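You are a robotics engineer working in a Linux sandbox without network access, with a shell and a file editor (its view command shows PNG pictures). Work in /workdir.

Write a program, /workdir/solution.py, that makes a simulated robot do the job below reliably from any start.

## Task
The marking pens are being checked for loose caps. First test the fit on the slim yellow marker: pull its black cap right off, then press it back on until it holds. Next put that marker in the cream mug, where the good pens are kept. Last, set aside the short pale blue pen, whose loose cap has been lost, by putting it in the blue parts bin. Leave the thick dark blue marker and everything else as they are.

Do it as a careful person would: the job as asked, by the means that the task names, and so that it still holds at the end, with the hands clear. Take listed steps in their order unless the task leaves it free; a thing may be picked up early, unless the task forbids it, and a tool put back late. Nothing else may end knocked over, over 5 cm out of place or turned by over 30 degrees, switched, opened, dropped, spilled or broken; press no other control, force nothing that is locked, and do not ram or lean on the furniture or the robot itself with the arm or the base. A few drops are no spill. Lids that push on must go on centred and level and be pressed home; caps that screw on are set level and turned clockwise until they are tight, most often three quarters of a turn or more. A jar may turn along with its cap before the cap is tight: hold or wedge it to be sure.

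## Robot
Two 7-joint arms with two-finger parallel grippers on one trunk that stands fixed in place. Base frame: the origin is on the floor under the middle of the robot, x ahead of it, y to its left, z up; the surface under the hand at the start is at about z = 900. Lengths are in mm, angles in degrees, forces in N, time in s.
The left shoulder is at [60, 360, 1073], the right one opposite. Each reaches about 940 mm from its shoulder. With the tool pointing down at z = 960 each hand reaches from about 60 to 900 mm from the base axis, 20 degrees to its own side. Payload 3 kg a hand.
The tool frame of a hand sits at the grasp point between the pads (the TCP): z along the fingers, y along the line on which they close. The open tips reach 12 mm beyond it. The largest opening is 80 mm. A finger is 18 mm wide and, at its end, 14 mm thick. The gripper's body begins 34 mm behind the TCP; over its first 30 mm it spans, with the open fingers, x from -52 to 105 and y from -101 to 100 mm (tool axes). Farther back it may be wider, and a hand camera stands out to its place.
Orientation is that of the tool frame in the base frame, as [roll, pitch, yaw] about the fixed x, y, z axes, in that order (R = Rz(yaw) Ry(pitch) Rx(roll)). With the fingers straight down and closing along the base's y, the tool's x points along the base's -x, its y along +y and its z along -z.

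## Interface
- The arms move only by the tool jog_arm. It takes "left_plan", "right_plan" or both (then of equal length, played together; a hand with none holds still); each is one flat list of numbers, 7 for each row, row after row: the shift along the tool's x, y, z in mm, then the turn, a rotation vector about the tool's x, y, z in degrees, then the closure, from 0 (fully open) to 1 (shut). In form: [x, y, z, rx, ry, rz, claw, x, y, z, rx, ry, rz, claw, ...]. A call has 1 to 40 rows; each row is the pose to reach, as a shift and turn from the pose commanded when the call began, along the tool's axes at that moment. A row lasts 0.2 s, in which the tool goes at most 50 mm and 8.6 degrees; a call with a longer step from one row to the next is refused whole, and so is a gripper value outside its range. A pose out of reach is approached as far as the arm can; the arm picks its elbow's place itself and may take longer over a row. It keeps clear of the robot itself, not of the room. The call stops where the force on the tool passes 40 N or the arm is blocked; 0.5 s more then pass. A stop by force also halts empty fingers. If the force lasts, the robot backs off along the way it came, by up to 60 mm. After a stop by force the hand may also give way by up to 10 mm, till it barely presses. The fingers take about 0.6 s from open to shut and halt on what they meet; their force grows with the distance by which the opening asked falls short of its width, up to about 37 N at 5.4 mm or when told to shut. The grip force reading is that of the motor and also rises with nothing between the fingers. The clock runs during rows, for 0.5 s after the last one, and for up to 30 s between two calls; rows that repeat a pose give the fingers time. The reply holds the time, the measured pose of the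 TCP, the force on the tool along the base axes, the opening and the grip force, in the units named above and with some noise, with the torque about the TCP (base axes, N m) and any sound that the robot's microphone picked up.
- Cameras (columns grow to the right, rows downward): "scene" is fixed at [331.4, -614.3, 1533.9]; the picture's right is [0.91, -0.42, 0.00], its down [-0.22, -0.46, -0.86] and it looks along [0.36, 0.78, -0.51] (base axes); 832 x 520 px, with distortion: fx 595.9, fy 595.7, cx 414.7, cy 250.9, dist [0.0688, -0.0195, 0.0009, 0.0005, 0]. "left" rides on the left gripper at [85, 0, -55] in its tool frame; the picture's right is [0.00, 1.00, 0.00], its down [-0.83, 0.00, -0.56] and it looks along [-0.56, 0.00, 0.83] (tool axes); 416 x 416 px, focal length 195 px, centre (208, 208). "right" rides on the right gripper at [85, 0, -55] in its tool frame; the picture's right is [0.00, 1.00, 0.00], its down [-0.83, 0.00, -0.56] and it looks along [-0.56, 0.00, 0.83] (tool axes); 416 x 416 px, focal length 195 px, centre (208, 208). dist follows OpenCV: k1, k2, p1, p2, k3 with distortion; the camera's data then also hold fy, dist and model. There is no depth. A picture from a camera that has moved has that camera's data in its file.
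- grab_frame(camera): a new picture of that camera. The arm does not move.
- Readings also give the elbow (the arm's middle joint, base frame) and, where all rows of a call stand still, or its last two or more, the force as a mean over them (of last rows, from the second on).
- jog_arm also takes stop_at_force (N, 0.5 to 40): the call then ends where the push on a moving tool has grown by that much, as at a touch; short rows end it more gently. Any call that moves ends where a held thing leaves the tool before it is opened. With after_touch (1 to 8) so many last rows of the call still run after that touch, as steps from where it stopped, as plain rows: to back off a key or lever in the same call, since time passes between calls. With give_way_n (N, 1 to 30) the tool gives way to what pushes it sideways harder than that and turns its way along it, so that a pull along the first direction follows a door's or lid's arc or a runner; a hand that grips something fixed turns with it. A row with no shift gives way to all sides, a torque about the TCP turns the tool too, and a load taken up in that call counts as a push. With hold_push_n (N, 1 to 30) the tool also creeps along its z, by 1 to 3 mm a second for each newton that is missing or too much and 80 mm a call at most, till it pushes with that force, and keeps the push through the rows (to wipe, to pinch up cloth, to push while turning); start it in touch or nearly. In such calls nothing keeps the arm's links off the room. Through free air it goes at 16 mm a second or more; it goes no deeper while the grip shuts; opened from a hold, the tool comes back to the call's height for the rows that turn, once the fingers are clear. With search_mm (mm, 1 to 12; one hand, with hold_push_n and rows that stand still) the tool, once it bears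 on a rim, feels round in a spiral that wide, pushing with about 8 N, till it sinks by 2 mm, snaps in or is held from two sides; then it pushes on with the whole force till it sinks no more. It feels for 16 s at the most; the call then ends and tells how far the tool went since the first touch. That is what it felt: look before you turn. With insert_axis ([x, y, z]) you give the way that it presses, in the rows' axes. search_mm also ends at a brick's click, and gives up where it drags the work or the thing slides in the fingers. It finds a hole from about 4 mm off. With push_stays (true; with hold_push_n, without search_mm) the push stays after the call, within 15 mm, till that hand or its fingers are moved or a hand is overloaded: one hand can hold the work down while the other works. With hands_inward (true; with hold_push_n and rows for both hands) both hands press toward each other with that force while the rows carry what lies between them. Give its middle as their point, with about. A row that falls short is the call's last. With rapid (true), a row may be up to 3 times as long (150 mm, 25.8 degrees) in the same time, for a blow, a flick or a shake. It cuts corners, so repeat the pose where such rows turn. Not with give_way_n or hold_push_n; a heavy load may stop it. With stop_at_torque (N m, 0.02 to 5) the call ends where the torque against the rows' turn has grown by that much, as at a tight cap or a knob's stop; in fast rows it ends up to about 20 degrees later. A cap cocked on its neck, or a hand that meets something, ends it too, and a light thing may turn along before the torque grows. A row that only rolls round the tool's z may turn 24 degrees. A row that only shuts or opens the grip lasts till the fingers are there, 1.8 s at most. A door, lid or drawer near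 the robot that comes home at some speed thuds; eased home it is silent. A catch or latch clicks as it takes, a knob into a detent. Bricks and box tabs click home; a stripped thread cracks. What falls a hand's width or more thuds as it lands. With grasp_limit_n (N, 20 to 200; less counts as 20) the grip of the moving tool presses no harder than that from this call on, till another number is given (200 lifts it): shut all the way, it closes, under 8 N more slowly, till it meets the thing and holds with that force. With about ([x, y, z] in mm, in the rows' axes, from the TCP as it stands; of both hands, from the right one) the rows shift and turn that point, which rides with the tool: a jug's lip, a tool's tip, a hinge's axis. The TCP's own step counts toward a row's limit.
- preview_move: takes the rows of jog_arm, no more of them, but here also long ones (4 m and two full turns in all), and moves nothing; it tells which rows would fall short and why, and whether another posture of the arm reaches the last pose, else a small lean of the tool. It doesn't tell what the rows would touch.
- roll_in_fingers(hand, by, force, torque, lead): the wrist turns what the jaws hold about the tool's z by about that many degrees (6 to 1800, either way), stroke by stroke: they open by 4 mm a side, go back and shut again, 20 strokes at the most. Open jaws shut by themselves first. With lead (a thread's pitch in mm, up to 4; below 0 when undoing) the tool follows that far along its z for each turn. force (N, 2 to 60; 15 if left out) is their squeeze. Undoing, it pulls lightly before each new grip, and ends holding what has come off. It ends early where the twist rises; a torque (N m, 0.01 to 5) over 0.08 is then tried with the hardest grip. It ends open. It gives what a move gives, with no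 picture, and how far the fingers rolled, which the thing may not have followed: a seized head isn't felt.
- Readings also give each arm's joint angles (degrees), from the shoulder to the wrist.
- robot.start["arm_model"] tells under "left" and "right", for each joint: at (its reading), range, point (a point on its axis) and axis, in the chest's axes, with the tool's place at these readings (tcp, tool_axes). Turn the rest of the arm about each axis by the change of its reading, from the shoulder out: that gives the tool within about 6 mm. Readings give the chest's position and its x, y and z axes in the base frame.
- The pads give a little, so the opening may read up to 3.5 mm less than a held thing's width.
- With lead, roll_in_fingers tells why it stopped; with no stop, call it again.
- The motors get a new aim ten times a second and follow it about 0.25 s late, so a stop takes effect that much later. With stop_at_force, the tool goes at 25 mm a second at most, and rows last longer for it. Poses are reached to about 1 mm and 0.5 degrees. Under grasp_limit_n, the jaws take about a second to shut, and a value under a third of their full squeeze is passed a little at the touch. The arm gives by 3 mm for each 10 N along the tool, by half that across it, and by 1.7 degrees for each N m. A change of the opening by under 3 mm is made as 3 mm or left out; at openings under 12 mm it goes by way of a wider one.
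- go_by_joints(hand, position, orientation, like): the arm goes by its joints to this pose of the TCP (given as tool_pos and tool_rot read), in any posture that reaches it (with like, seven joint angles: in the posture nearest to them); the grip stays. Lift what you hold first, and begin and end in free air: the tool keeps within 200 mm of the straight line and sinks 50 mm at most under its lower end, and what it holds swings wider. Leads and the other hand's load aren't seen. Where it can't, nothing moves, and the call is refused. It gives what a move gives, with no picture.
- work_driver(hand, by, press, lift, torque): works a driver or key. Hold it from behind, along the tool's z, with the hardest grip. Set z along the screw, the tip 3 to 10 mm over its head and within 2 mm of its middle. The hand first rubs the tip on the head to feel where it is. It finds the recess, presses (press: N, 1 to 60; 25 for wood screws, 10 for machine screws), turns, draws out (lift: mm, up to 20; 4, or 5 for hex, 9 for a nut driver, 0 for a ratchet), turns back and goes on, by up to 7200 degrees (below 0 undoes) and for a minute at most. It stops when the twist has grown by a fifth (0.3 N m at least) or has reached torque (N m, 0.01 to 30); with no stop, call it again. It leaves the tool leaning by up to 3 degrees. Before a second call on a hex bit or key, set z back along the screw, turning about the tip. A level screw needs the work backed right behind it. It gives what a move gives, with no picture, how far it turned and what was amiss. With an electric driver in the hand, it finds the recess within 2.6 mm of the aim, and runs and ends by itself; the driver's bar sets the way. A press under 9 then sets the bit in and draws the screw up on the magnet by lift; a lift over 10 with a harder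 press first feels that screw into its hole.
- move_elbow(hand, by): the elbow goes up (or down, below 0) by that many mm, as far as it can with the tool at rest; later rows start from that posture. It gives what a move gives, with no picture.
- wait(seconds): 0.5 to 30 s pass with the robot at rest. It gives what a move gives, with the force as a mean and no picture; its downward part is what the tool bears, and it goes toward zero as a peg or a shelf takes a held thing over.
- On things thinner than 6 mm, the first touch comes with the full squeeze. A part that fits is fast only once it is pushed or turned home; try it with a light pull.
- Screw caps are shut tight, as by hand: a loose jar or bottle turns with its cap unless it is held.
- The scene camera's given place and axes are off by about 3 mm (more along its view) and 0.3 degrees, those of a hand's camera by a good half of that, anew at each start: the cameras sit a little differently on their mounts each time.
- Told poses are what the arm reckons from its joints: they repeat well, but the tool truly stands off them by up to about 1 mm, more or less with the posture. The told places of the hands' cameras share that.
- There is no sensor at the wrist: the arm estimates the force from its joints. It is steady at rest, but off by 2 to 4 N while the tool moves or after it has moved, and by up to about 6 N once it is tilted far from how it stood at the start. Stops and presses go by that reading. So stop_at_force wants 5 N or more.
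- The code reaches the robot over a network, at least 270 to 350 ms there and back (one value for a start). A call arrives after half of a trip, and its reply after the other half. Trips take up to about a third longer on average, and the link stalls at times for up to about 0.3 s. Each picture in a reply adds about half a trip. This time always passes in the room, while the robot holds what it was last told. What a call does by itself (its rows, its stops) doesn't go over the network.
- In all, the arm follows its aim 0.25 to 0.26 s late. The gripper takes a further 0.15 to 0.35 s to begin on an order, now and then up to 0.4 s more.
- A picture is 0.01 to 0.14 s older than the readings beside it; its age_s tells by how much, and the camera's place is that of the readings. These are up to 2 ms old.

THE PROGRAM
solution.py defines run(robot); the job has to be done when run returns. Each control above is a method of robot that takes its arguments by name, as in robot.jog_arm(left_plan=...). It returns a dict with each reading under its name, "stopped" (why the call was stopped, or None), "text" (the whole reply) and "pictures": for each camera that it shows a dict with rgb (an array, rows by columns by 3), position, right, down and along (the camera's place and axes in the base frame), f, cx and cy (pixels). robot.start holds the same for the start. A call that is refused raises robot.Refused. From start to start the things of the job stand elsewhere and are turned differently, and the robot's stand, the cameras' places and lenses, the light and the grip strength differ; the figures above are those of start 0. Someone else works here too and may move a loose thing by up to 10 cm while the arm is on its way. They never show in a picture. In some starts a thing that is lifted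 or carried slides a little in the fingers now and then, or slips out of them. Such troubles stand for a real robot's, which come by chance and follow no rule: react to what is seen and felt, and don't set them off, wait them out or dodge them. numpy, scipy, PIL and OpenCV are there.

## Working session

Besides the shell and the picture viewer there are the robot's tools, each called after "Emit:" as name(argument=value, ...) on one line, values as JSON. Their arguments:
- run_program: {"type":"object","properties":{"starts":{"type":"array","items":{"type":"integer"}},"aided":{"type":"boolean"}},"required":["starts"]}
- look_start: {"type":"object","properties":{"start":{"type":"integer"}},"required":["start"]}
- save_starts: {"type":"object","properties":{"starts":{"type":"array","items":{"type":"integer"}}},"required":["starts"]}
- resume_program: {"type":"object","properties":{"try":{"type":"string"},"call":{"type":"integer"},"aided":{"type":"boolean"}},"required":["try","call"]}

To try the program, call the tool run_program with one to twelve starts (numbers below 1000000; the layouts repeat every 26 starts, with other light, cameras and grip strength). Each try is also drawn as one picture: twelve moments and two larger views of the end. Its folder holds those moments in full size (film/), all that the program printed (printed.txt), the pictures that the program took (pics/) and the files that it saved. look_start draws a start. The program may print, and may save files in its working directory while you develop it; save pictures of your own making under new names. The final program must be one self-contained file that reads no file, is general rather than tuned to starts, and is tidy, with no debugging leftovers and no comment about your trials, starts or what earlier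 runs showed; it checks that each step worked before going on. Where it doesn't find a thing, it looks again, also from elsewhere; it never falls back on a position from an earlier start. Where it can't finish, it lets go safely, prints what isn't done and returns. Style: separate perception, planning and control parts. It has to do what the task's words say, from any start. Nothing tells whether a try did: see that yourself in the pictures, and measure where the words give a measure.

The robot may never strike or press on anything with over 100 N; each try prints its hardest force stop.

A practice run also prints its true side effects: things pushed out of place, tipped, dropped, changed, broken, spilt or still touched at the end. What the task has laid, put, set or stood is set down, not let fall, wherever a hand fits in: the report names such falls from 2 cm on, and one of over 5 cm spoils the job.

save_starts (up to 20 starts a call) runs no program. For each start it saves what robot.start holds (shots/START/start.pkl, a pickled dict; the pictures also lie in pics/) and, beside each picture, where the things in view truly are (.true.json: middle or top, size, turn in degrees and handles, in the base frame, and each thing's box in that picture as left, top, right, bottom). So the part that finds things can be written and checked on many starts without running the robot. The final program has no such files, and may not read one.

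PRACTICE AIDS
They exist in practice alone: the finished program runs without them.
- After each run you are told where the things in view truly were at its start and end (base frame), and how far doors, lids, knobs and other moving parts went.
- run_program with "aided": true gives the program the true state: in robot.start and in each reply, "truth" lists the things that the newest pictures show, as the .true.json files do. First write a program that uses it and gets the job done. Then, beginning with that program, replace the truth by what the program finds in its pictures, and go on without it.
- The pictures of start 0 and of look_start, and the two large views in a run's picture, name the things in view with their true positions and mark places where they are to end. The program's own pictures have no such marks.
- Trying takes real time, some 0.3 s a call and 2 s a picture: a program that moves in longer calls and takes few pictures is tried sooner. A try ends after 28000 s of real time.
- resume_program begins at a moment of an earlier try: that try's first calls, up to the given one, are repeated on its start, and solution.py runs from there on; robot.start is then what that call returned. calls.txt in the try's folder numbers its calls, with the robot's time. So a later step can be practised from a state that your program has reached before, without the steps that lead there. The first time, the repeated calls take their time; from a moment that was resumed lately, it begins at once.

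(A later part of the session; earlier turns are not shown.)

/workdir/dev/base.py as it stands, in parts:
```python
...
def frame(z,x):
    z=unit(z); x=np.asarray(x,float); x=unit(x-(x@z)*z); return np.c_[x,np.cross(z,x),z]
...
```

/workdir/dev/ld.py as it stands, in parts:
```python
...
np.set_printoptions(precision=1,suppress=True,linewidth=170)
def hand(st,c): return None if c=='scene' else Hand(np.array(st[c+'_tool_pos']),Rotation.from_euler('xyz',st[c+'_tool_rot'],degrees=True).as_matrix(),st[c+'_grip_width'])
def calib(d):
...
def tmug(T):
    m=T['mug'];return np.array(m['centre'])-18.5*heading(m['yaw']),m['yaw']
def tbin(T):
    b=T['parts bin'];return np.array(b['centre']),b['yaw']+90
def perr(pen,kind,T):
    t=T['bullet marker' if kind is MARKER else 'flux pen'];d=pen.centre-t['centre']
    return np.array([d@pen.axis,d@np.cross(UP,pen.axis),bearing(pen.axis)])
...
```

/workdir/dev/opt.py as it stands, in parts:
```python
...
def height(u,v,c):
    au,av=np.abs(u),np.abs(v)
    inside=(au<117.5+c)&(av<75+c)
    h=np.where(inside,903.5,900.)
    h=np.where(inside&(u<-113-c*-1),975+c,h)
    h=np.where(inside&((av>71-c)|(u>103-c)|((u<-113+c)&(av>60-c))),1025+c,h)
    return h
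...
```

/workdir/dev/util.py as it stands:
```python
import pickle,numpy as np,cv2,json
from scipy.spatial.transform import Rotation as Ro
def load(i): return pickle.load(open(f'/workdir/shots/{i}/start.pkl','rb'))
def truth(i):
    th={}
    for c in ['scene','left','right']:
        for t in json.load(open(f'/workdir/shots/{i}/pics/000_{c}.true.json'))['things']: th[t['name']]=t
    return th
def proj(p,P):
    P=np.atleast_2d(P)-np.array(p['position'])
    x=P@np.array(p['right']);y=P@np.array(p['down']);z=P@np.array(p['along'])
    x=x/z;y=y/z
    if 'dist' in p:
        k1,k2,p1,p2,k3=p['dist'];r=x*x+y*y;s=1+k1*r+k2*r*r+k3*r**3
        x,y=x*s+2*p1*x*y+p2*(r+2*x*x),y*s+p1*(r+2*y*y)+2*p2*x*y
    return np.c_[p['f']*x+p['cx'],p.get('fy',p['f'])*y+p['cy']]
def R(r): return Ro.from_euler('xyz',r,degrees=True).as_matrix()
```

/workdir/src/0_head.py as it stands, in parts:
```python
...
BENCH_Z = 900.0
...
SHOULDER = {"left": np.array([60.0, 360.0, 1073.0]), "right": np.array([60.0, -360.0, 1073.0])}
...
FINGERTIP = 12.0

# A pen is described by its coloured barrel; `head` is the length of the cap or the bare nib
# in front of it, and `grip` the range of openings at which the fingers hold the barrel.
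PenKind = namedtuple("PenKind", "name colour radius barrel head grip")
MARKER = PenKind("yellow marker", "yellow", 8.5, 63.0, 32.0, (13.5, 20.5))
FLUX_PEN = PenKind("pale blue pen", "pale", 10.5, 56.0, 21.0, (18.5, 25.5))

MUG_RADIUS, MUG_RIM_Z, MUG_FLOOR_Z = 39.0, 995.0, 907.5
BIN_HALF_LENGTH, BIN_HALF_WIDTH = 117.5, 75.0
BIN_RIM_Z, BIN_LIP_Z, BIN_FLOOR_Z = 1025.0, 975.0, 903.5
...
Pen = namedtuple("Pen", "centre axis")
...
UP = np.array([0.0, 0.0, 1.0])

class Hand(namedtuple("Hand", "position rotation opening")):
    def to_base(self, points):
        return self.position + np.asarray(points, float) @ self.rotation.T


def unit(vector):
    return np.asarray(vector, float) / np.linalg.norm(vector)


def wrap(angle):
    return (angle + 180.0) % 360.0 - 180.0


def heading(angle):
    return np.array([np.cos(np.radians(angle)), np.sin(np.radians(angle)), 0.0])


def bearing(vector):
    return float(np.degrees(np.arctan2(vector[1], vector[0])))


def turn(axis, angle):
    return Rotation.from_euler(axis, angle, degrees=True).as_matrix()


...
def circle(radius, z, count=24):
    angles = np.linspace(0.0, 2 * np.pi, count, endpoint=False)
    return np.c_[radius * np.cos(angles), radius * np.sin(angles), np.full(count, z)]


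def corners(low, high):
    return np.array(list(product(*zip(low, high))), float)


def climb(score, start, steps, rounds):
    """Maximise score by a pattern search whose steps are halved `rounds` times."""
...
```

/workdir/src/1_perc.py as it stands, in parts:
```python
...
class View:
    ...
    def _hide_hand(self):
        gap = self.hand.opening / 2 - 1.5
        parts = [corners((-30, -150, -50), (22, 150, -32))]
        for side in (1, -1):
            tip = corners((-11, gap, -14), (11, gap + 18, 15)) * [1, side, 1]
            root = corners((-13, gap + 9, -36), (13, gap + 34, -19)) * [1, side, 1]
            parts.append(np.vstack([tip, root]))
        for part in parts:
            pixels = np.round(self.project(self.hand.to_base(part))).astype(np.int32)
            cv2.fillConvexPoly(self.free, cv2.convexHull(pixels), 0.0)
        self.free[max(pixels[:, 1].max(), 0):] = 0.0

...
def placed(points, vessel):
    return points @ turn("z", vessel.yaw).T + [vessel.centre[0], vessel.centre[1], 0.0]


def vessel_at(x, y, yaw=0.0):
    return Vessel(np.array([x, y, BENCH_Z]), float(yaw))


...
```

```bash
cd /workdir && cat dev/e2.py | head -60; python3 - <<'E'
import re
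t=open('/workdir/runs/004_start0/printed.txt').read()
t=re.sub(r' T \[.*?\]','',t);t=re.sub(r' q \[.*?\]','',t);t=re.sub(r'\n    ',' | ',t);t=re.sub(r' +',' ',t)
print('\n'.join(l[:200] for l in t.split('\n')[:45] if not l.startswith('[')))
E
```

```text
def run(robot):
    A=Arms(robot); A.last=robot.wait(seconds=0.5); A.show('start')
    A.jog({'left':[[0,0,-7,0,0,0,1]]*3}); A.show('relax')
    A.grip('right',0.45); A.show('rel')
    p,R=A.pose('right'); pl,RL=A.pose('left')
    A.move({'right':(p-R[:,2]*60+R[:,0]*20,R)}); A.pic('right');A.pic('left')
    a=np.array([np.cos(np.radians(23)),np.sin(np.radians(23)),0])
    g=np.array([582,-129,913.])-a*8
    RP=frame([0,0,-1],-a)
    RM=frame([0,0,-1],[-1,1,0])
    A.move({'right':(g+[0,-40,150],RP),'left':(np.array([640,160,1130.]),RM)}); A.show('x');A.pic('left');A.pic('scene')
    A.move({'left':(np.array([715,103,1100.]),RM)}); A.pic('left')
    A.move({'left':(np.array([715,103,1005.]),RM)},step=20); A.show('in'); A.pic('left')
    A.move({'left':(np.array([715,103,975.]),RM)},step=3,stop_at_force=6); A.show('touch'); A.pic('left')
    A.grip('left',0.6); A.pic('left')
    A.move({'left':(np.array([715,103,1100.]),RM)},step=20); A.pic('left')
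    A.move({'left':(np.array([500,300,1200.]),RM),'right':(g+[0,0,100],RP)}); A.pic('right')
    A.move({'right':(g,RP)},step=20); A.grip('right',1); A.show('pen'); A.pic('right')
    A.move({'right':(g+[0,0,200],RP)}); A.pic('right')
    d=unit([780,400,0]); th=np.radians(35)
    RB=frame(d*np.sin(th)+np.array([0,0,-np.cos(th)]),d)
    RB=frame(d*np.sin(th)+np.array([0,0,-np.cos(th)]),np.cross([0,0,1],d))
    A.move({'right':(np.array([650,-100,1150.]),RB)}); A.show('mid')
    A.move({'right':(np.array([850,60,1150.]),RB)}); A.show('over'); A.pic('right')
    A.move({'right':(np.array([850,60,1080.]),RB)},step=10,stop_at_force=8); A.show('low'); A.pic('scene')
    A.grip('right',0.4); A.show('drop'); A.pic('right')
    A.move({'right':(np.array([750,0,1200.]),RB)}); A.pic('right')
start t 58.8 stop None | left [481.5, 0.6, 1113.4] Ftool [ -0.4 -1.1 -11.7] w 15.9 36.7 | right [481.1, -43.9, 1077.5] Ftool [12.4 -0.9 0.2] w 16.2 37.3
relax t 60.3 stop None | left [480.4, 2.6, 1115.7] Ftool [-0.6 -0.5 -4. ] w 15.9 36.6 | right [480.1, -41.4, 1079.6] Ftool [5.5 0.1 0.8] w 16.2 36.4 | ["left joints allow a turn about the tool's z of:
rel t 62.1 stop None | left [480.1, 1.7, 1114.0] Ftool [-1.6 -1.2 -1.4] w 15.9 37.1 | right [480.9, -41.0, 1080.5] Ftool [ 0.8 -0.2 0.8] w 44.3 0.1 | ["right joints allow a turn about the tool's z of:
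x t 67.6 stop None | left [639.4, 160.5, 1129.2] Ftool [-0.1 0.3 0.8] w 15.9 37.6 | right [575.6, -172.2, 1061.5] Ftool [-0.1 0.4 -0.3] w 44.3 0.1 | ["left joints allow a turn about the tool's z of: [
in t 72.2 stop None | left [714.6, 102.3, 1004.7] Ftool [-0.5 0.1 -1.6] w 15.9 36.9 | right [574.5, -171.8, 1062.2] Ftool [ 0. -0. -0.1] w 44.3 0.0 | ["left joints allow a turn about the tool's z of: 
touch t 74.9 stop stopped in row 7 (left hand): the force on the tool changed by as much as was asked; the commanded pose now lies on the row's line, as far along as the tool got | left [715.1, 102.5,
pen t 86.9 stop None | left [499.4, 299.1, 1199.7] Ftool [-2.2 -0.5 -0.2] w 31.9 0.0 | right [574.1, -131.6, 913.7] Ftool [-1.2 -0.8 -1.7] w 0.0 28.2 | ["right joints allow a turn about the tool's z o
mid t 93.6 stop None | left [499.3, 299.1, 1199.7] Ftool [-0.6 -0.6 -0.4] w 31.9 0.0 | right [649.5, -100.3, 1151.0] Ftool [-0.8 0.3 -1.4] w 0.0 28.9 | ["right joints allow a turn about the tool's z o
over t 96.4 stop None | left [499.4, 299.1, 1199.7] Ftool [ 0.4 0.9 -1.1] w 31.9 0.0 | right [840.4, 53.1, 1147.7] Ftool [ 0.3 0.9 -1.1] w 0.0 28.3 | ['right hand out of reach, approached as far as th
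low t 100.4 stop None | left [499.4, 299.1, 1199.7] Ftool [ 0.1 0.6 -0.4] w 31.9 0.1 | right [849.8, 59.7, 1080.8] Ftool [-0.9 0.4 -0.3] w 0.0 28.9 | ["right joints allow a turn about the tool's z of:
drop t 102.7 stop None | left [499.4, 299.1, 1199.7] Ftool [ 0.4 0.9 -0.2] w 31.9 0.1 | right [849.8, 59.5, 1080.7] Ftool [-0.8 0.4 -0.2] w 48.3 0.1 | ["right joints allow a turn about the tool's z of
```

```bash
cd /workdir && sed -n 1,60p dev/e1.py; python3 - <<'E'
import re
t=open('/workdir/runs/003_start0/printed.txt').read()
print([l for l in t.split('\n') if 'joints allow' in l][0][:400])
t=re.sub(r' T \[.*?\]','',t);t=re.sub(r' q \[.*?\]','',t);t=re.sub(r'\n    ',' | ',t);t=re.sub(r' +',' ',t)
t=re.sub(r'"(left|right) joints allow[^"]*",? ?','',t)
print('\n'.join(l[:170] for l in t.split('\n')[:45] if not l.startswith('[')))
E
```

```text
def run(robot):
    A=Arms(robot)
    T={t['name']:t for t in robot.start['truth']} if isinstance(robot.start['truth'],list) else robot.start['truth']
    print(T['bullet marker'])
    c=np.array(T['bullet marker']['centre']); a=np.array([np.cos(np.radians(25)),np.sin(np.radians(25)),0])
    R=frame([0,0,-1],-a)
    g=c-a*18; g[2]=914
    p0,R0=A.pose('right')
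    r=robot.preview_move(right_plan=[-600,0,300,0,0,0,0]); print({k:v for k,v in r.items() if k!='pictures'})
    A.move({'right':(g+[0,0,130],R)}); A.show('above'); print(A.last.keys(),A.last['pictures'].keys())
    r=A.pic('right'); print(r.keys(), r['text'])
    A.grip('right',0.45)
    A.move({'right':(g+[0,0,30],R)},step=25); A.pic('right')
    A.move({'right':(g,R)},step=10,stop_at_force=10); A.show('down')
    A.grip('right',1); A.show('grip'); A.pic('right')
    A.move({'right':(g+[0,0,130],R)},step=25); A.show('up'); A.pic('right')
    s=np.sqrt(.5); m=np.array([0,s,s])
    H=np.array([480,-40,1080.])
    RR=frame([0,s,-s],-m); RL=frame(-m,[0,s,-s])
    cap=H+m*(18+38)+RR[:,2]*5.5
    A.move({'right':(H,RR),'left':(cap+m*120,RL)}); A.show('V'); A.pic('left'); A.pic('right'); A.pic('scene')
    A.grip('left',0.45)
    A.move({'left':(cap+m*40,RL)},step=20); A.show('pre'); A.pic('left')
    A.move({'left':(cap,RL)},step=10,stop_at_force=10); A.show('at'); A.pic('left');A.pic('scene')
    A.grip('left',1); A.show('grip'); A.pic('left');A.pic('right')
    for i in range(6):
        A.jog({'left':[[0,0,-2,0,0,0,1]]*3}); A.show('pull%d'%i)
    A.jog({'left':[[0,0,-11*(i+1),0,0,0,1] for i in range(3)]}); A.show('off'); A.pic('left');A.pic('right');A.pic('scene')
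    A.jog({'left':[[0,0,5*(i+1),0,0,0,1] for i in range(7)]},stop_at_force=10); A.show('on')
    for i in range(10):
        A.jog({'left':[[0,0,2,0,0,0,1]]*3}); A.show('push%d'%i)
        if abs((A.pose('left')[1].T@A.last['left_contact_force'])[2])>28: break
    A.pic('left');A.pic('right')
    ["right joints allow a turn about the tool's z of: [110.0, -240.0]"]
{'name': 'bullet marker', 'centre': [660.0, 18.0, 908.0], 'size': [17.0, 19.0, 87.0], 'yaw': -90.0, 'tilt': 90, 'foot_top_z': [900.0, 917.0]}
{'stopped': None, 'text': 'right hand would fall short: row 1 (row 1: the arm is stretched; short by 282.0 mm and 0.0 degrees; no clear posture reaches the last pose from
above t 3.4 stop None | left [509.0, 283.7, 1288.0] Ftool [-1.2 -1.1 -0.1] w 79.9 0.1 | right [643.4, 10.8, 1044.5] Ftool [ 0.4 1. -0.6] w 79.9 0.1 | []
dict_keys(['stopped', 'text', 'time_s', 'left_tool_pos', 'left_tool_rot', 'left_contact_force', 'left_ft_torque', 'left_grip_width', 'left_finger_force', 'left_joint angl
dict_keys(['stopped', 'text', 'taken', 'truth', 'pictures']) taken
down t 9.8 stop None | left [509.2, 283.8, 1287.9] Ftool [-0.8 -0.7 -1.2] w 79.9 0.1 | right [644.3, 10.2, 913.8] Ftool [-0.3 -0.6 -2.1] w 44.0 0.0 | []
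grip t 11.6 stop None | left [509.3, 283.7, 1287.9] Ftool [-1.1 -0.6 -0.8] w 79.9 0.2 | right [644.0, 10.0, 913.2] Ftool [-0.6 -1.1 -1.1] w 17.8 37.2 | []
up t 14.0 stop None | left [509.4, 283.8, 1287.8] Ftool [-2.1 0.4 -0.8] w 79.9 0.0 | right [643.3, 11.2, 1043.8] Ftool [-1.1 1.1 0.3] w 17.8 37.4 | []
V t 18.4 stop None | left [479.3, 88.6, 1200.7] Ftool [-0.6 0.8 1. ] w 79.9 0.0 | right [480.5, -41.3, 1080.5] Ftool [ 0.5 -0.7 -1.6] w 16.5 37.1 | []
pre t 23.4 stop None | left [480.0, 31.4, 1143.8] Ftool [-1.4 -0.7 -1. ] w 44.0 0.0 | right [480.5, -41.0, 1080.7] Ftool [ 0.2 -0.9 -1.6] w 16.5 37.3 | []
at t 26.3 stop None | left [480.1, 3.5, 1116.1] Ftool [-1.4 -0.9 -1.1] w 44.0 0.0 | right [480.5, -41.0, 1080.7] Ftool [ 0.2 -0.8 -1.5] w 16.5 37.5 | []
grip t 29.0 stop None | left [480.2, 3.6, 1116.2] Ftool [-1.4 -0.4 -1. ] w 15.9 37.1 | right [480.6, -41.0, 1080.6] Ftool [ 0.2 -0.8 -1.5] w 16.5 36.9 | []
pull0 t 31.4 stop None | left [479.6, 4.2, 1116.9] Ftool [-2.1 0.7 2.8] w 15.9 36.7 | right [479.7, -40.2, 1080.8] Ftool [-2.2 0.4 -0.9] w 16.5 37.0 | []
pull1 t 32.8 stop None | left [479.5, 5.2, 1117.4] Ftool [-3. 1. 5.1] w 15.9 37.1 | right [479.5, -39.3, 1081.3] Ftool [-4.1 0.5 -0.3] w 16.5 37.3 | []
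pull2 t 34.2 stop None | left [479.5, 5.8, 1118.1] Ftool [-2.9 1.4 7.3] w 15.9 36.4 | right [479.5, -38.6, 1082.2] Ftool [-6.2 0.7 0.4] w 16.5 37.0 | []
pull3 t 35.6 stop None | left [479.2, 6.3, 1118.4] Ftool [-1.9 2.4 10.8] w 15.9 37.9 | right [479.3, -38.2, 1082.8] Ftool [-8. 1.4 0.2] w 16.5 36.8 | []
pull4 t 37.0 stop None | left [480.3, 10.6, 1122.9] Ftool [-0.3 -1.6 0.9] w 15.9 36.9 | right [480.4, -40.9, 1080.6] Ftool [ 0.8 -0.2 -0.2] w 16.2 36.7 | ['heard: pop']
pull5 t 38.5 stop None | left [479.8, 12.4, 1124.4] Ftool [-0.8 -1.9 1.3] w 15.9 36.8 | right [480.4, -41.0, 1080.6] Ftool [ 0.9 0.1 -0.4] w 16.2 36.7 | []
off t 39.9 stop None | left [479.5, 35.8, 1148.0] Ftool [-1. -1.8 0.3] w 15.9 37.2 | right [480.3, -40.8, 1080.6] Ftool [ 0.6 -0.2 -0.3] w 16.2 37.0 | []
on t 43.4 stop None | left [480.1, 10.7, 1123.7] Ftool [ 0.6 0.4 -0.1] w 15.9 36.9 | right [480.4, -41.0, 1080.7] Ftool [ 0.7 -0.3 -0.7] w 16.2 37.0 | []
push0 t 44.8 stop None | left [480.5, 9.6, 1121.6] Ftool [-1.6 0.4 -0. ] w 15.9 36.9 | right [480.4, -40.9, 1080.6] Ftool [ 0.7 -0.7 -0.3] w 16.2 36.9 | []
push1 t 46.2 stop None | left [479.6, 7.8, 1120.2] Ftool [-0.3 0.5 1.6] w 15.9 36.9 | right [480.3, -40.8, 1080.6] Ftool [ 0.6 -0.3 -0.1] w 16.2 37.1 | []
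push2 t 47.6 stop None | left [480.2, 6.4, 1119.4] Ftool [-0.8 -0.2 0.8] w 15.9 37.2 | right [480.4, -40.9, 1080.6] Ftool [ 0.8 -0.9 -0.2] w 16.2 36.8 | []
push3 t 49.0 stop None | left [479.8, 5.3, 1117.4] Ftool [-1.2 0.6 -0.2] w 15.9 36.7 | right [480.3, -40.8, 1080.5] Ftool [ 0.8 -0.6 0. ] w 16.2 36.9 | []
push4 t 50.4 stop None | left [480.4, 4.3, 1116.8] Ftool [-2.3 0.2 -2.3] w 15.9 36.4 | right [480.4, -41.2, 1080.4] Ftool [ 2.6 -0.7 -0.1] w 16.2 37.0 | []
push5 t 51.9 stop None | left [480.4, 3.2, 1116.1] Ftool [-1. 1. -5.1] w 15.9 37.0 | right [480.6, -42.0, 1079.8] Ftool [ 5.2 -0.6 -0.2] w 16.2 36.8 | []
push6 t 53.3 stop None | left [480.9, 2.5, 1115.5] Ftool [-1.6 0.3 -5.2] w 15.9 37.4 | right [480.6, -42.7, 1078.9] Ftool [ 6.4 -1.6 -0.1] w 16.2 37.0 | []
push7 t 54.7 stop None | left [481.0, 2.1, 1115.3] Ftool [-0.9 0.3 -7.5] w 15.9 36.9 | right [480.8, -42.9, 1078.7] Ftool [ 9.1 -0.1 -0.3] w 16.2 37.1 | []
push8 t 56.1 stop None | left [481.1, 1.0, 1113.9] Ftool [-0.7 -1.6 -9.7] w 15.9 37.5 | right [481.1, -43.4, 1078.0] Ftool [10.5 -0.6 -0.1] w 16.2 36.4 | ['heard: snap']
push9 t 57.5 stop None | left [481.4, 0.5, 1113.4] Ftool [ -0.4 -1. -11.6] w 15.9 36.8 | right [481.3, -43.9, 1077.5] Ftool [12.2 -1. 0.4] w 16.2 37.3 | []
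```

```bash
cd /workdir && python3 - <<'E'
import re
h=open('src/0_head.py').read()
h=h.replace('''class Hand(namedtuple("Hand", "position rotation opening")):
    def to_base(self, points):
        return self.position + np.asarray(points, float) @ self.rotation.T
''','''class Pose(namedtuple("Pose", "position rotation")):
    """A tool frame in the base frame."""

    def to_base(self, points):
        return self.position + np.asarray(points, float) @ self.rotation.T

    def to_tool(self, points):
        return (np.asarray(points, float) - self.position) @ self.rotation

    def advanced(self, distance):
        return Pose(self.to_base([0.0, 0.0, distance]), self.rotation)

    def at_height(self, z):
        return Pose(np.array([self.position[0], self.position[1], z]), self.rotation)


Hand = namedtuple("Hand", "pose opening")
''')
h=h.replace('''# A pen is described by its coloured barrel; `head` is the length of the cap or the bare nib
# in front of it, and `grip` the range of openings at which the fingers hold the barrel.
PenKind = namedtuple("PenKind", "name colour radius barrel head grip")
MARKER = PenKind("yellow marker", "yellow", 8.5, 63.0, 32.0, (13.5, 20.5))
FLUX_PEN = PenKind("pale blue pen", "pale", 10.5, 56.0, 21.0, (18.5, 25.5))
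''','''# A pen is a coloured barrel with a head, the cap or the bare nib, in front of it. Along its
# axis from the barrel's middle, it is picked up at `hold`, and the other hand takes the end
# at `end`, so that `overlap` of it lies between the fingers.
PenKind = namedtuple("PenKind", "name colour radius barrel head hold end overlap")
MARKER = PenKind("yellow marker", "yellow", 8.5, 63.0, 32.0, -6.0, 63.5, 23.0)
FLUX_PEN = PenKind("pale blue pen", "pale", 10.5, 56.0, 21.0, 13.0, -28.0, 18.0)
''')
open('src/0_head.py','w').write(h)
p=open('src/1_perc.py').read()
p=p.replace('hand.to_base','hand.pose.to_base')
open('src/1_perc.py','w').write(p)
l=open('dev/ld.py').read()
l=l.replace("Hand(np.array(st[c+'_tool_pos']),Rotation.from_euler('xyz',st[c+'_tool_rot'],degrees=True).as_matrix(),","Hand(Pose(np.array(st[c+'_tool_pos']),Rotation.from_euler('xyz',st[c+'_tool_rot'],degrees=True).as_matrix()),")
open('dev/ld.py','w').write(l)
E
cat > src/2_plan.py <<'E'

# ======================================================================================
# Planning
# ======================================================================================

GRASP_Z, LAST_LOOK_Z, LOOK_Z, TRAVEL_Z, HIGH_Z = 913.0, 955.0, 1035.0, 1060.0, 1135.0
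MAX_STRETCH = 713.0
YAW_MIDDLE, YAW_PLAY = {"left": -45.0, "right": 57.0}, 140.0
ALLOWED_FALL = 49.0

# `direct` tells whether the pen can go straight on to the other hand from this grasp.
Grasp = namedtuple("Grasp", "side pose opening direct")


def leaned(lean):
    return Rotation.from_rotvec([lean[1], -lean[0], 0.0], degrees=True).as_matrix()


def pointing_down(position, yaw, lean=(0.0, 0.0)):
    """Fingers down with the camera facing `yaw`, then leaned to point toward the vector `lean`."""
    return Pose(np.array(position, float), leaned(lean) @ turn("z", yaw) @ turn("y", 180))


def outward(side, position):
    return bearing(position - SHOULDER[side])


def coordinates(side, pose):
    """Position, yaw and lean of a pose, the yaw unwrapped about the middle of the wrist's travel."""
    fingers = pose.rotation[:, 2]
    lean = np.degrees(np.arccos(np.clip(-fingers[2], -1, 1))) * heading(bearing(fingers))[:2]
    middle = outward(side, pose.position) + YAW_MIDDLE[side]
    yaw = middle + wrap(bearing(-(leaned(lean).T @ pose.rotation)[:, 0]) - middle)
    return np.r_[pose.position, yaw, lean]


def path_between(side, start, goal, steps):
    """Poses along the straight line, which turn the wrist the way that stays within its travel."""
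    first, last = coordinates(side, start), coordinates(side, goal)
    return [pointing_down(c[:3], c[3], c[4:]) for c in np.linspace(first, last, steps + 1)[1:]]


def steps_between(side, start, goal, stride):
    change = coordinates(side, goal) - coordinates(side, start)
    swing = np.hypot(change[3], np.linalg.norm(change[4:])) * 1.2
    return int(max(np.linalg.norm(change[:3]) / stride, swing / 7.5)) + 1


def stretch(side, positions, fingers):
    """Distance from the shoulder to the wrist, for tool positions and one finger direction."""
    flange = positions - 207.0 * fingers - SHOULDER[side]
    along = flange @ fingers
    return np.hypot(along, np.sqrt(np.maximum((flange ** 2).sum(axis=-1) - along ** 2, 0)) - 88.0)


def wrist_turn(side, pose):
    return abs(coordinates(side, pose)[3] - outward(side, pose.position) - YAW_MIDDLE[side])


def reachable(side, pose):
    return stretch(side, pose.position, pose.rotation[:, 2]) < MAX_STRETCH \
        and wrist_turn(side, pose) < YAW_PLAY


def within_reach(side, pose):
    """The pose, drawn toward the shoulder as far as the arm's length demands."""
    while stretch(side, pose.position, pose.rotation[:, 2]) > MAX_STRETCH:
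        pose = Pose(pose.position - 5.0 * heading(outward(side, pose.position)), pose.rotation)
    return pose


# ---- clearance ----

def box_surface(low, high, spacing):
    ticks = [np.linspace(a, b, int((b - a) / spacing) + 2) for a, b in zip(low, high)]
    grid = np.stack(np.meshgrid(*ticks), axis=-1).reshape(-1, 3)
    return grid[((grid == low) | (grid == high)).any(axis=1)]


def tube_surface(radius, z0, z1, spacing):
    return np.vstack([circle(radius, z, int(2 * np.pi * radius / spacing) + 2)
                      for z in np.linspace(z0, z1, int((z1 - z0) / spacing) + 2)])


def hand_surface(opening, spacing):
    """Points on the hand, drawn out backward so that they also cover its way in."""
    finger, back = opening / 2 + 14.0, -170.0
    boxes = [(-10, 10, finger, FINGERTIP, -34), (-11, 11, finger + 12, -18, -34),
             (-20, 20, 101, -34, back), (-53, -20, 17, -43, back), (20, 70, 6, -66, back),
             (70, 97, 13, -45, back), (97, 107, 13, -53, back)]
    return np.vstack([box_surface((x0, -half, rear), (x1, half, front), spacing)
                      for x0, x1, half, front, rear in boxes] + [tube_surface(45, back, -100, spacing)])


class Ground:
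    """Heights of the bench, the mug and the bin, the last two widened by a margin."""

    CORNER, SIZE = np.array([0, -900]), (1400, 1800)

    def __init__(self, mug, parts_bin, margin):
        self.height = np.full(self.SIZE, BENCH_Z, np.float32)
        length, width = BIN_HALF_LENGTH, BIN_HALF_WIDTH
        blocks = [(parts_bin, -length, length, -width, width, BIN_FLOOR_Z),
                  (parts_bin, -length, 4 - length, -width, width, BIN_LIP_Z),
                  (mug, 0, 77, -7, 7, MUG_RIM_Z - 10),
                  (parts_bin, length - 15, length, -width, width, BIN_RIM_Z - 10),
                  (parts_bin, length - 4, length, -width, width, BIN_RIM_Z)]
        for y0, y1, inner in ((width - 4, width, width - 15), (4 - width, -width, 15 - width)):
            blocks += [(parts_bin, -length, length, y0, y1, BIN_RIM_Z),
                       (parts_bin, -length, 4 - length, inner, y1, BIN_RIM_Z)]
        for vessel, x0, x1, y0, y1, top in blocks:
            self._raise(placed(corners((x0, y0, 0), (x1, y1, 0)), vessel), top, margin)
        self._raise(placed(circle(MUG_RADIUS, 0), mug), MUG_RIM_Z, margin)

    def _raise(self, outline, top, margin):
        widened = (outline[:, None] + circle(margin, 0, 12)).reshape(-1, 3)
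        cells = np.round(widened[:, :2] - self.CORNER).astype(np.int32)[:, ::-1]
        layer = cv2.fillConvexPoly(np.zeros_like(self.height), cv2.convexHull(cells.copy()), top)
        np.maximum(self.height, layer, out=self.height)

    def lowest(self, places, rotation, points):
        """The height to which a tool with these surface points can sink at each place."""
        offsets = points @ rotation.T
        offsets = offsets[offsets[:, 2] < BIN_RIM_Z - BENCH_Z]
        starts = np.round(np.atleast_2d(places)[:, :2] - self.CORNER).astype(int) @ [self.SIZE[1], 1]
        shifts = np.round(offsets[:, :2]).astype(int) @ [self.SIZE[1], 1]
        heights = self.height.take(starts[:, None] + shifts, mode="clip")
        return (heights - offsets[:, 2].astype(np.float32)).max(axis=1)

    def clears(self, pose, points):
        return self.lowest(pose.position, pose.rotation, points)[0] <= pose.position[2]


# ---- picking up and handing over ----

def plan_grasp(kind, pen, mug, parts_bin):
    """The plainest grasp from above that an arm reaches and that keeps off the mug and the bin.

    Beside an obstacle the hand comes down off the pen's axis or askew with its fingers wider;
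    they draw the pen in as they shut."""
    grounds = {margin: Ground(mug, parts_bin, margin) for margin in (12.0, 6.0)}
    options = []
    for side, flip, slide, offset, skew, margin in product(
            ("right", "left"), (1, -1), (0, -8, 8, -16, 16, -28, 28),
            (0, -6, 6, -12, 12, -18, 18, -23, 23), (0, -15, 15, -30, 30), grounds):
        station = kind.hold + slide
        if -kind.barrel / 2 + 8 < station < kind.barrel / 2 + 8:
            direct = side == "right" and flip == 1 and abs(slide) <= 8 and abs(skew) <= 15
            cost = 200 * (not direct) + abs(slide) + abs(offset) + abs(skew) + 40 * (margin < 10)
            options.append((cost, side, flip, station, offset, skew, margin, direct))
    for _, side, flip, station, offset, skew, margin, direct in sorted(options):
        yaw = bearing(pen.axis * flip * kind.end) + skew
        place = pen.centre + station * pen.axis + offset * heading(yaw + 90)
        pose = pointing_down([place[0], place[1], GRASP_Z], yaw)
        opening = min(2 * (kind.radius + abs(offset)) + 18 + 0.4 * abs(skew), 80.0)
        if reachable(side, pose) and reachable(side, pose.at_height(LOOK_Z)) \
                and grounds[margin].clears(pose, hand_surface(opening, 8.0)):
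            return Grasp(side, pose, opening, direct)
    return None


def pen_look_pose(grasp):
    ahead = grasp.pose.to_base([-25.0, 0.0, 0.0])
    return within_reach(grasp.side, Pose(ahead, grasp.pose.rotation).at_height(LOOK_Z + 10))


def giving_pose(picked_at):
    """The right hand, leaned so that the pen's free end points up and to the left."""
    return pointing_down([np.clip(picked_at[0] - 30, 540, 610), -50.0, 1050.0], 90.0, (0.0, 45.0))


def taking_pose(giver, end, direction):
    """The left hand with its TCP on the pen's free end and its fingers along the pen.

    The end and the direction in which it points are given in the giving hand's frame."""
    across = np.array([0.0, -1.0, 0.0])
    fingers = -unit(direction)
    return Pose(giver.to_base(end), giver.rotation @ np.c_[np.cross(across, fingers), across, fingers])


# ---- putting down ----

def plan_mug_entry(mug, parts_bin):
    """The left hand upright over the mug's rim, turned so that it keeps clear of the bin."""
    surface = hand_surface(26.0, 8.0)
    surface = surface[surface[:, 2] < -30]
    poses = [pointing_down([mug.centre[0], mug.centre[1], MUG_RIM_Z - 12], yaw)
             for yaw in sorted(range(-150, 61, 15), key=lambda yaw: abs(yaw + 40))]
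    for margin in (25.0, 12.0, 5.0):
        ground = Ground(mug, parts_bin, margin)
        for pose in poses:
            if reachable("left", pose) and ground.clears(pose, surface):
                return pose
    return None


def bin_look_pose(parts_bin, back=170.0):
    yaw = outward("left", parts_bin.centre)
    place = parts_bin.centre - back * heading(yaw) + 330.0 * UP
    return within_reach("left", pointing_down(place, yaw, 8.0 * heading(yaw)[:2]))


def fall_height(pose, protrusion):
    """How far the middle of the pale pen, held by its tail, is above its resting height in the bin."""
    middle = pose.advanced(protrusion - (FLUX_PEN.barrel + FLUX_PEN.head) / 2)
    return float(middle.position[2] - BIN_FLOOR_Z - FLUX_PEN.radius)


def deepest_bin_pose(ground, parts_bin, protrusion):
    """The reachable pose of the left hand that brings the pen lowest inside the bin."""
    def surface(spacing):
        nib = protrusion - FLUX_PEN.head
        return np.vstack([hand_surface(32.0, spacing), tube_surface(11, 0, nib, spacing),
                          tube_surface(4, nib, protrusion, spacing)])

    def rate(places, yaw, lean, points):
        rotation = pointing_down(parts_bin.centre, yaw, lean).rotation
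        fingers = rotation[:, 2]
        tcp = np.c_[places, ground.lowest(places, rotation, points)]
        nib = (tcp + protrusion * fingers - parts_bin.centre) @ turn("z", parts_bin.yaw)
        outside = np.maximum(np.abs(nib[:, :2]) - [BIN_HALF_LENGTH - 15, BIN_HALF_WIDTH - 12], 0)
        longest = np.maximum(stretch("left", tcp, fingers), stretch("left", tcp - 130 * fingers, fingers))
        penalty = 3 * np.maximum(longest - MAX_STRETCH, 0) + 10 * outside.sum(axis=1) \
            + 3 * max(abs(yaw - away - YAW_MIDDLE["left"]) - YAW_PLAY + 15, 0) \
            + 0.35 * max(np.linalg.norm(lean) - 40, 0)
        return -(tcp[:, 2] + (protrusion - 38) * fingers[2] + penalty), tcp

    away = outward("left", parts_bin.centre)
    places = placed(np.array(list(product(range(-112, 113, 8), range(-64, 65, 8), [0]))), parts_bin)[:, :2]
    coarse, fine, seeds = surface(10.0), surface(4.0), []
    for yaw, tilt, veer in product(np.arange(-165, 76, 15) + away, (8, 20, 32, 44), (-30, 0, 30)):
        lean = tilt * heading(away + veer)[:2]
        scores, _ = rate(places, yaw, lean, coarse)
        seeds.append((scores.max(), *places[scores.argmax()], yaw, *lean))

    def score(c):
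        return rate(c[None, :2], c[2], c[3:], fine)[0][0]
    best, _ = max((climb(score, seed[1:], [4, 4, 6, 5, 5], 4) for seed in sorted(seeds)[-16:]),
                  key=lambda fit: fit[1])
    return pointing_down(rate(best[None, :2], best[2], best[3:], fine)[1][0], best[2], best[3:])


def plan_bin_entry(mug, parts_bin, protrusion):
    """The pose in which to let the pen go, with as much room round the hand as a gentle release allows."""
    for margin, fall in ((12.0, 30.0), (8.0, 38.0), (5.0, np.inf)):
        pose = deepest_bin_pose(Ground(mug, parts_bin, margin), parts_bin, protrusion)
        if fall_height(pose, protrusion) < fall:
            return pose
E
cat > dev/t7.py <<'E'
from ld import *
for i in map(int,sys.argv[1:]):
    T=truth(i);c,y=tmug(T);mug=vessel_at(c[0],c[1],y);c,y=tbin(T);b=vessel_at(c[0],c[1],y)
    s=f'{i} '
    for k,n,a,o in((MARKER,'bullet marker',25,-12),(FLUX_PEN,'flux pen',33.6,-10.5)):
        pen=Pen(np.array(T[n]['centre'])+o*heading(a),heading(a));g=plan_grasp(k,pen,mug,b)
        s+=f'{g.side[0]}{int(g.direct)} {g.pose.to_tool(pen.centre)[:2].round()} {g.opening:.0f} | '
    p=plan_mug_entry(mug,b);s+=f"mug {coordinates('left',p)[3]:.0f} | "
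    t0=time.time()
    for m in(12,8,5):
        p=deepest_bin_pose(Ground(mug,b,m),b,71.);c=coordinates('left',p)
        s+=f"m{m} {fall_height(p,71.):.0f} uv{((p.position-b.centre)@turn('z',b.yaw))[:2].round()} y{c[3]:.0f} l{c[4:].round()} W{stretch('left',p.position,p.rotation[:,2]):.0f}; "
        if fall_height(p,71.)<30:break
    print(s.replace('. ',' ').replace('.]',']'),f'{time.time()-t0:.0f}s',flush=True)
E
cd dev; (python3 t7.py $(seq 0 12) > o1.txt 2>&1 &  python3 t7.py $(seq 13 25) > o2.txt 2>&1; wait); cat o1.txt o2.txt
```

```text
0 r1 [-6  0] 35 | r1 [-13   0] 39 | mug -15 | m12 28 uv[-70  16] y-81 l[ 7 -8] W704;  2s
1 r1 [-6 12] 59 | r1 [-13   0] 39 | mug -45 | m12 24 uv[44 24] y-74 l[27 17] W711;  2s
2 r1 [-6 21] 80 | r1 [-13   0] 39 | mug -45 | m12 24 uv[24 32] y-97 l[33  9] W643;  2s
3 r1 [-6  0] 35 | r1 [-13   0] 39 | mug -45 | m12 25 uv[24 24] y-92 l[30  6] W708;  3s
4 r1 [-6  0] 35 | r1 [-13   0] 39 | mug -45 | m12 25 uv[30 24] y-81 l[28  9] W713;  3s
5 r1 [-6  0] 35 | r1 [-13   0] 39 | mug -45 | m12 24 uv[24 32] y-100 l[31 11] W689;  3s
6 r1 [-6 18] 71 | r1 [-13   0] 39 | mug -45 | m12 25 uv[24 24] y-90 l[27  8] W680;  2s
7 r1 [-6  0] 35 | r1 [-13   0] 39 | mug -45 | m12 50 uv[ 57 -10] y-10 l[11 -2] W706; m8 43 uv[-38 -27] y-76 l[ 30 -12] W713; m5 43 uv[-34 -24] y-74 l[ 29 -12] W713;  7s
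8 r1 [-6  0] 35 | r1 [-13   0] 39 | mug -45 | m12 50 uv[60 -8] y-19 l[12 -4] W706; m8 49 uv[ 72 -16] y-10 l[10 -2] W700; m5 48 uv[ 80 -18] y-1 l[ 9 -0] W698;  7s
9 r1 [-6 23] 80 | r1 [-13   0] 39 | mug -45 | m12 25 uv[-54  29] y-122 l[23 15] W707;  2s
10 r1 [-6 23] 80 | r1 [-13   0] 39 | mug -45 | m12 26 uv[21 31] y-92 l[31  7] W712;  2s
11 r1 [-6  0] 35 | r1 [-13   0] 39 | mug -45 | m12 23 uv[24 24] y-191 l[ 20 -28] W699;  2s
12 r1 [-6  0] 35 | r1 [-13   0] 39 | mug -45 | m12 27 uv[-50  25] y-61 l[20  8] W695;  2s
13 r1 [-6  0] 35 | r1 [-13   0] 39 | mug -45 | m12 43 uv[-71 -12] y14 l[ 21 -21] W712; m8 37 uv[-74 -20] y4 l[ 20 -12] W713; m5 35 uv[-75 -21] y10 l[ 19 -17] W712;  8s
14 r1 [-6  0] 35 | r1 [-13   0] 39 | mug -45 | m12 27 uv[-48  24] y-95 l[20  7] W695;  2s
15 r1 [-6  0] 35 | r1 [-13   0] 39 | mug -45 | m12 54 uv[70 -6] y-16 l[17 -5] W713; m8 53 uv[ 77 -14] y-16 l[15 -4] W712; m5 52 uv[ 81 -20] y-15 l[14 -4] W713;  7s
16 r1 [-6 12] 59 | r1 [-13   0] 39 | mug -45 | m12 24 uv[24 24] y-80 l[28 13] W684;  2s
17 r1 [-6  0] 35 | r1 [-13   0] 39 | mug -45 | m12 24 uv[24 24] y-131 l[33  4] W684;  3s
18 r1 [-6  0] 35 | r1 [-13   0] 39 | mug -45 | m12 23 uv[28 32] y-91 l[32 14] W675;  2s
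19 r1 [-6 12] 59 | r1 [-13   0] 39 | mug -45 | m12 24 uv[22 31] y-105 l[32  5] W713;  3s
20 r1 [-6  0] 35 | r1 [-13   0] 39 | mug -45 | m12 65 uv[-92 -24] y-16 l[30 -9] W713; m8 65 uv[-96 -24] y-16 l[30 -9] W713; m5 56 uv[-100   -9] y0 l[36 -9] W713;  5s
21 r1 [-6  0] 35 | r1 [-13   0] 39 | mug -45 | m12 42 uv[-48  20] y-1 l[ 22 -16] W713; m8 37 uv[-15  24] y2 l[ 19 -10] W712; m5 32 uv[-6 22] y0 l[21 -0] W712;  6s
22 r1 [-6  0] 35 | r1 [-13   0] 39 | mug -45 | m12 23 uv[28 32] y-91 l[32 14] W675;  2s
23 r1 [-6  0] 35 | r1 [-13   0] 39 | mug -45 | m12 27 uv[-48   4] y-111 l[20  7] W703;  2s
24 r1 [-6  0] 35 | r1 [-13   0] 39 | mug -45 | m12 36 uv[-27  20] y-1 l[ 18 -14] W712; m8 32 uv[-20  24] y0 l[ 16 -14] W713; m5 28 uv[-22  31] y-1 l[ 13 -15] W713;  5s
25 r1 [-6  0] 35 | r1 [-13   0] 39 | mug -45 | m12 24 uv[21 27] y-79 l[27 16] W694;  1s
```

```bash
cd /workdir/dev && python3 - <<'E'
from ld import *
d=load(0)
for s in('left','right'):
    m=d['arm_model'][s];print(s,m.keys() if isinstance(m,dict) else type(m))
    for j in m['joints']: print(j)
print(d['text'][-600:])
E
grep -h -B2 "joints allow" ../runs/00[3-6]*/printed.txt | sed -E 's/Ftool.* q / /' | grep -v "^--" | cut -c1-200 | awk 'NR%15<3' | head -24
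```

```text
left dict_keys(['at', 'range', 'point', 'axis', 'slides', 'tcp', 'tool_axes'])
    left [509.0, 283.7, 1288.0]  [  4. -17.   4. 105.   1.  92.   8.]
    right [643.4, 10.8, 1044.5]  [20. 28. 15. 85. -8. 68. 12.]
    right [480.5, -41.3, 1080.5]  [   9.  -11.   19.  136.   62.   49. -103.]
    ["left joints allow a turn about the tool's z of: [190.0, -210.0]", "right joints allow a turn about the tool's z of: [220.0, -100.0]"]
    left [480.0, 31.4, 1143.8]  [ 38. -14.  -8. 132.  51.  49. -91.]
    right [479.5, -39.3, 1081.3]  [   9.  -11.   19.  136.   62.   49. -103.]
    ["left joints allow a turn about the tool's z of: [120.0, -210.0]"]
    left [479.5, 5.8, 1118.1]  [ 40. -11.  -7. 132.  54.  45. -93.]
    right [480.3, -40.8, 1080.6]  [   9.  -11.   19.  136.   62.   49. -103.]
    ["left joints allow a turn about the tool's z of: [120.0, -210.0]"]
    left [480.1, 10.7, 1123.7]  [ 39. -11.  -7. 132.  54.  46. -93.]
    right [480.3, -40.8, 1080.5]  [   9.  -11.   19.  136.   62.   49. -103.]
    ["left joints allow a turn about the tool's z of: [110.0, -210.0]"]
    left [480.4, 4.3, 1116.8]  [ 40. -10.  -6. 132.  55.  45. -93.]
    right [481.1, -43.4, 1078.0]  [   9.  -11.   19.  137.   63.   49. -103.]
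    ["left joints allow a turn about the tool's z of: [110.0, -210.0]", 'heard: snap']
    left [481.4, 0.5, 1113.4]  [ 40. -10.  -6. 132.  56.  44. -94.]
    right [574.5, -171.8, 1062.2]  [ -9.   1.  29. 119.  -0.  60.  -3.]
    ["left joints allow a turn about the tool's z of: [190.0, -160.0]"]
    left [715.1, 102.5, 991.2]  [ 28.  32.  -8.  85.   5.  63. -27.]
    right [849.8, 59.7, 1080.8]  [ 20.  60.  21.  39. -23.  49.  98.]
    ["right joints allow a turn about the tool's z of: [20.0, -310.0]"]
    left [499.4, 299.1, 1199.7]  [ 22. -22. -12. 122.  -5.  79. -33.]Traceback (most recent call last):
  File "<stdin>", line 5, in <module>
KeyError: 'joints'
```

```bash
cd /workdir/dev && python3 - <<'E'
from ld import *
d=load(0)
for s in('left','right'):
    m=d['arm_model'][s]
    for k,v in m.items(): print(s,k,np.round(np.array(v,float),2).tolist())
E
```

```text
left at [4.37, -17.09, 4.27, 105.1, 1.25, 91.89, 8.47]
left range [[-164.0, 164.0], [-99.0, 99.0], [-164.0, 164.0], [6.0, 174.0], [-164.0, 164.0], [-33.0, 179.0], [-209.0, 119.0]]
left point [[60.0, 360.0, 0.0], [60.0, 360.0, 0.0], [-32.6, 367.1, 302.0], [45.3, 355.0, 326.2], [421.8, 296.9, 421.7], [421.8, 296.9, 421.7], [509.0, 283.9, 314.8]]
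left axis [[0.0, 0.0, -1.0], [0.08, 1.0, 0.0], [0.29, -0.02, -0.96], [0.15, 0.99, 0.02], [-0.99, 0.15, -0.03], [0.15, 0.99, 0.0], [-0.0, 0.0, 1.0]]
left slides [0.0, 0.0, 0.0, 0.0, 0.0, 0.0, 0.0]
left tcp [509.1, 283.9, 214.8]
left tool_axes [[-1.0, 0.0, -0.0], [0.0, 1.0, -0.0], [0.0, -0.0, -1.0]]
right at [11.52, -21.89, 8.34, 102.75, 3.25, 99.04, 19.84]
right range [[-164.0, 164.0], [-99.0, 99.0], [-164.0, 164.0], [6.0, 174.0], [-164.0, 164.0], [-33.0, 179.0], [-209.0, 119.0]]
right point [[60.0, -360.0, 0.0], [60.0, -360.0, 0.0], [-55.5, -383.5, 293.2], [16.4, -356.7, 323.6], [359.9, -228.6, 464.6], [359.9, -228.6, 464.6], [442.4, -198.7, 357.4]]
right axis [[0.0, 0.0, 1.0], [-0.2, 0.98, 0.0], [-0.37, -0.07, 0.93], [-0.33, 0.94, -0.05], [0.93, 0.33, 0.16], [-0.34, 0.94, 0.0], [-0.0, 0.0, -1.0]]
right slides [0.0, 0.0, 0.0, 0.0, 0.0, 0.0, 0.0]
right tcp [442.2, -198.6, 257.4]
right tool_axes [[-1.0, 0.0, 0.0], [0.0, 1.0, 0.0], [-0.0, 0.0, -1.0]]
```

```bash
cd /workdir && python3 - <<'E'
p=open('src/2_plan.py').read()
p=p.replace('YAW_MIDDLE, YAW_PLAY = {"left": -45.0, "right": 57.0}, 140.0','YAW_MIDDLE, YAW_PLAY = {"left": -52.0, "right": 52.0}, 147.0')
a=p.index('def fall_height');
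p=p[:a]+'''def held_point(hold, distance):
    """The point of the held pen at this distance from its tail, in the left hand's frame."""
    return (distance + FINGERTIP - hold.overlap) * turn("y", hold.angle)[:, 2]


def fall_height(pose, hold):
    """How far the middle of the pale pen is above the height at which it rests in the bin."""
    return float(pose.to_base(held_point(hold, FLUX_LENGTH / 2))[2] - BIN_FLOOR_Z - FLUX_PEN.radius)


def deepest_bin_pose(ground, parts_bin, hold):
    """The reachable pose of the left hand that brings the pen lowest inside the bin."""
    def surface(spacing):
        pen = np.vstack([tube_surface(11, 0, FLUX_PEN.barrel, spacing),
                         tube_surface(4, FLUX_PEN.barrel, FLUX_LENGTH, spacing)])
        return np.vstack([hand_surface(32.0, spacing), pen @ turn("y", hold.angle).T + held_point(hold, 0)])

    def rate(places, yaw, lean, points):
        rotation = pointing_down(parts_bin.centre, yaw, lean).rotation
        fingers = rotation[:, 2]
        tcp = np.c_[places, ground.lowest(places, rotation, points)]
        nib = (tcp + rotation @ nib_offset - parts_bin.centre) @ turn("z", parts_bin.yaw)
        outside = np.maximum(np.abs(nib[:, :2]) - [BIN_HALF_LENGTH - 15, BIN_HALF_WIDTH - 12], 0)
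        longest = np.maximum(stretch("left", tcp, fingers), stretch("left", tcp - 130 * fingers, fingers))
        penalty = 3 * np.maximum(longest - MAX_STRETCH, 0) + 10 * outside.sum(axis=1) \\
            + 3 * max(abs(yaw - away - YAW_MIDDLE["left"]) - YAW_PLAY + 7, 0) \\
            + 0.35 * max(np.linalg.norm(lean) - 40, 0)
        return -(tcp[:, 2] + rotation[2] @ middle_offset + penalty), tcp

    nib_offset, middle_offset = held_point(hold, FLUX_LENGTH), held_point(hold, FLUX_LENGTH / 2)
    away = outward("left", parts_bin.centre)
    places = placed(np.array(list(product(range(-112, 113, 8), range(-64, 65, 8), [0]))), parts_bin)[:, :2]
    coarse, fine, seeds = surface(10.0), surface(4.0), []
    for yaw, tilt, veer in product(np.arange(-190, 86, 12.5) + away, (8, 18, 28, 38, 48), (-30, 0, 30)):
        lean = tilt * heading(away + veer)[:2]
        scores, _ = rate(places, yaw, lean, coarse)
        seeds.append((scores.max(), *places[scores.argmax()], yaw, *lean))

    def score(c):
        return rate(c[None, :2], c[2], c[3:], fine)[0][0]
    best, _ = max((climb(score, seed[1:], [4, 4, 6, 5, 5], 4) for seed in sorted(seeds)[-24:]),
                  key=lambda fit: fit[1])
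    return pointing_down(rate(best[None, :2], best[2], best[3:], fine)[1][0], best[2], best[3:])
'''
p=p.replace('''Grasp = namedtuple("Grasp", "side pose opening direct")
''','''Grasp = namedtuple("Grasp", "side pose opening direct")
# How much of a pen's end lies between the fingers, and the pen's angle to them, toward the camera.
Hold = namedtuple("Hold", "overlap angle")
FLUX_LENGTH = FLUX_PEN.barrel + FLUX_PEN.head
''')
open('src/2_plan.py','w').write(p)
E
cat > dev/t8.py <<'E'
from ld import *
for i in map(int,sys.argv[1:]):
    T=truth(i);c,y=tmug(T);mug=vessel_at(c[0],c[1],y);c,y=tbin(T);b=vessel_at(c[0],c[1],y)
    s=f'{i} '
    for m,h in((6,Hold(12,0)),(6,Hold(12,-15)),(6,Hold(12,25)),(6,Hold(12,45))):
        p=deepest_bin_pose(Ground(mug,b,m),b,h);c=coordinates('left',p)
        s+=f"a{h.angle}: {fall_height(p,h):.0f} uv{((p.position-b.centre)@turn('z',b.yaw))[:2].round()} y{c[3]:.0f} l{c[4:].round()}; "
    print(s.replace('. ',' ').replace('.]',']'),flush=True)
E
cd dev; (python3 t8.py 7 8 15 0 > o1.txt 2>&1 &  python3 t8.py 20 13 21 3 > o2.txt 2>&1; wait); cat o1.txt o2.txt
```

```text
7 a0: 37 uv[-30 -31] y-77 l[ 26 -13]; a-15: 41 uv[-49 -34] y-76 l[35 -5]; a25: 35 uv[-30 -31] y-77 l[ 26 -13]; a45: 40 uv[-27 -20] y-75 l[ 24 -25]; 
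8 a0: 42 uv[ 80 -20] y-181 l[ 9 -0]; a-15: 44 uv[60 -4] y-207 l[12 -6]; a25: 44 uv[ 64 -20] y-6 l[11 -1]; a45: 48 uv[-21 -22] y-59 l[ 29 -18]; 
15 a0: 47 uv[78  6] y-14 l[15 -4]; a-15: 45 uv[ 76 -15] y-199 l[15 -5]; a25: 46 uv[ 73 -20] y-20 l[16 -6]; a45: 52 uv[65  6] y5 l[22  2]; 
0 a0: 26 uv[-72  20] y-47 l[20 12]; a-15: 25 uv[-24  28] y-84 l[17 -9]; a25: 25 uv[-26  26] y-93 l[18 -3]; a45: 27 uv[-72  12] y-82 l[  6 -11]; 
20 a0: 53 uv[-98  -8] y-3 l[ 36 -11]; a-15: 53 uv[-96 -34] y-194 l[27 -7]; a25: 47 uv[-92  -8] y-5 l[39 -1]; a45: 46 uv[-98  -8] y-2 l[ 36 -11]; 
13 a0: 29 uv[-76 -22] y3 l[ 18 -14]; a-15: 34 uv[-76 -22] y3 l[ 18 -14]; a25: 28 uv[-76 -22] y3 l[ 18 -14]; a45: 31 uv[-76 -19] y6 l[ 20 -11]; 
21 a0: 28 uv[-24  22] y3 l[ 19 -12]; a-15: 33 uv[-16  27] y0 l[ 17 -12]; a25: 28 uv[-26  22] y3 l[ 19 -14]; a45: 30 uv[-28  26] y0 l[ 18 -15]; 
3 a0: 25 uv[-56  16] y-106 l[28 10]; a-15: 23 uv[48 20] y-99 l[38  5]; a25: 21 uv[16 16] y-94 l[28  3]; a45: 21 uv[-72  14] y-106 l[ 2 -5]; 
```

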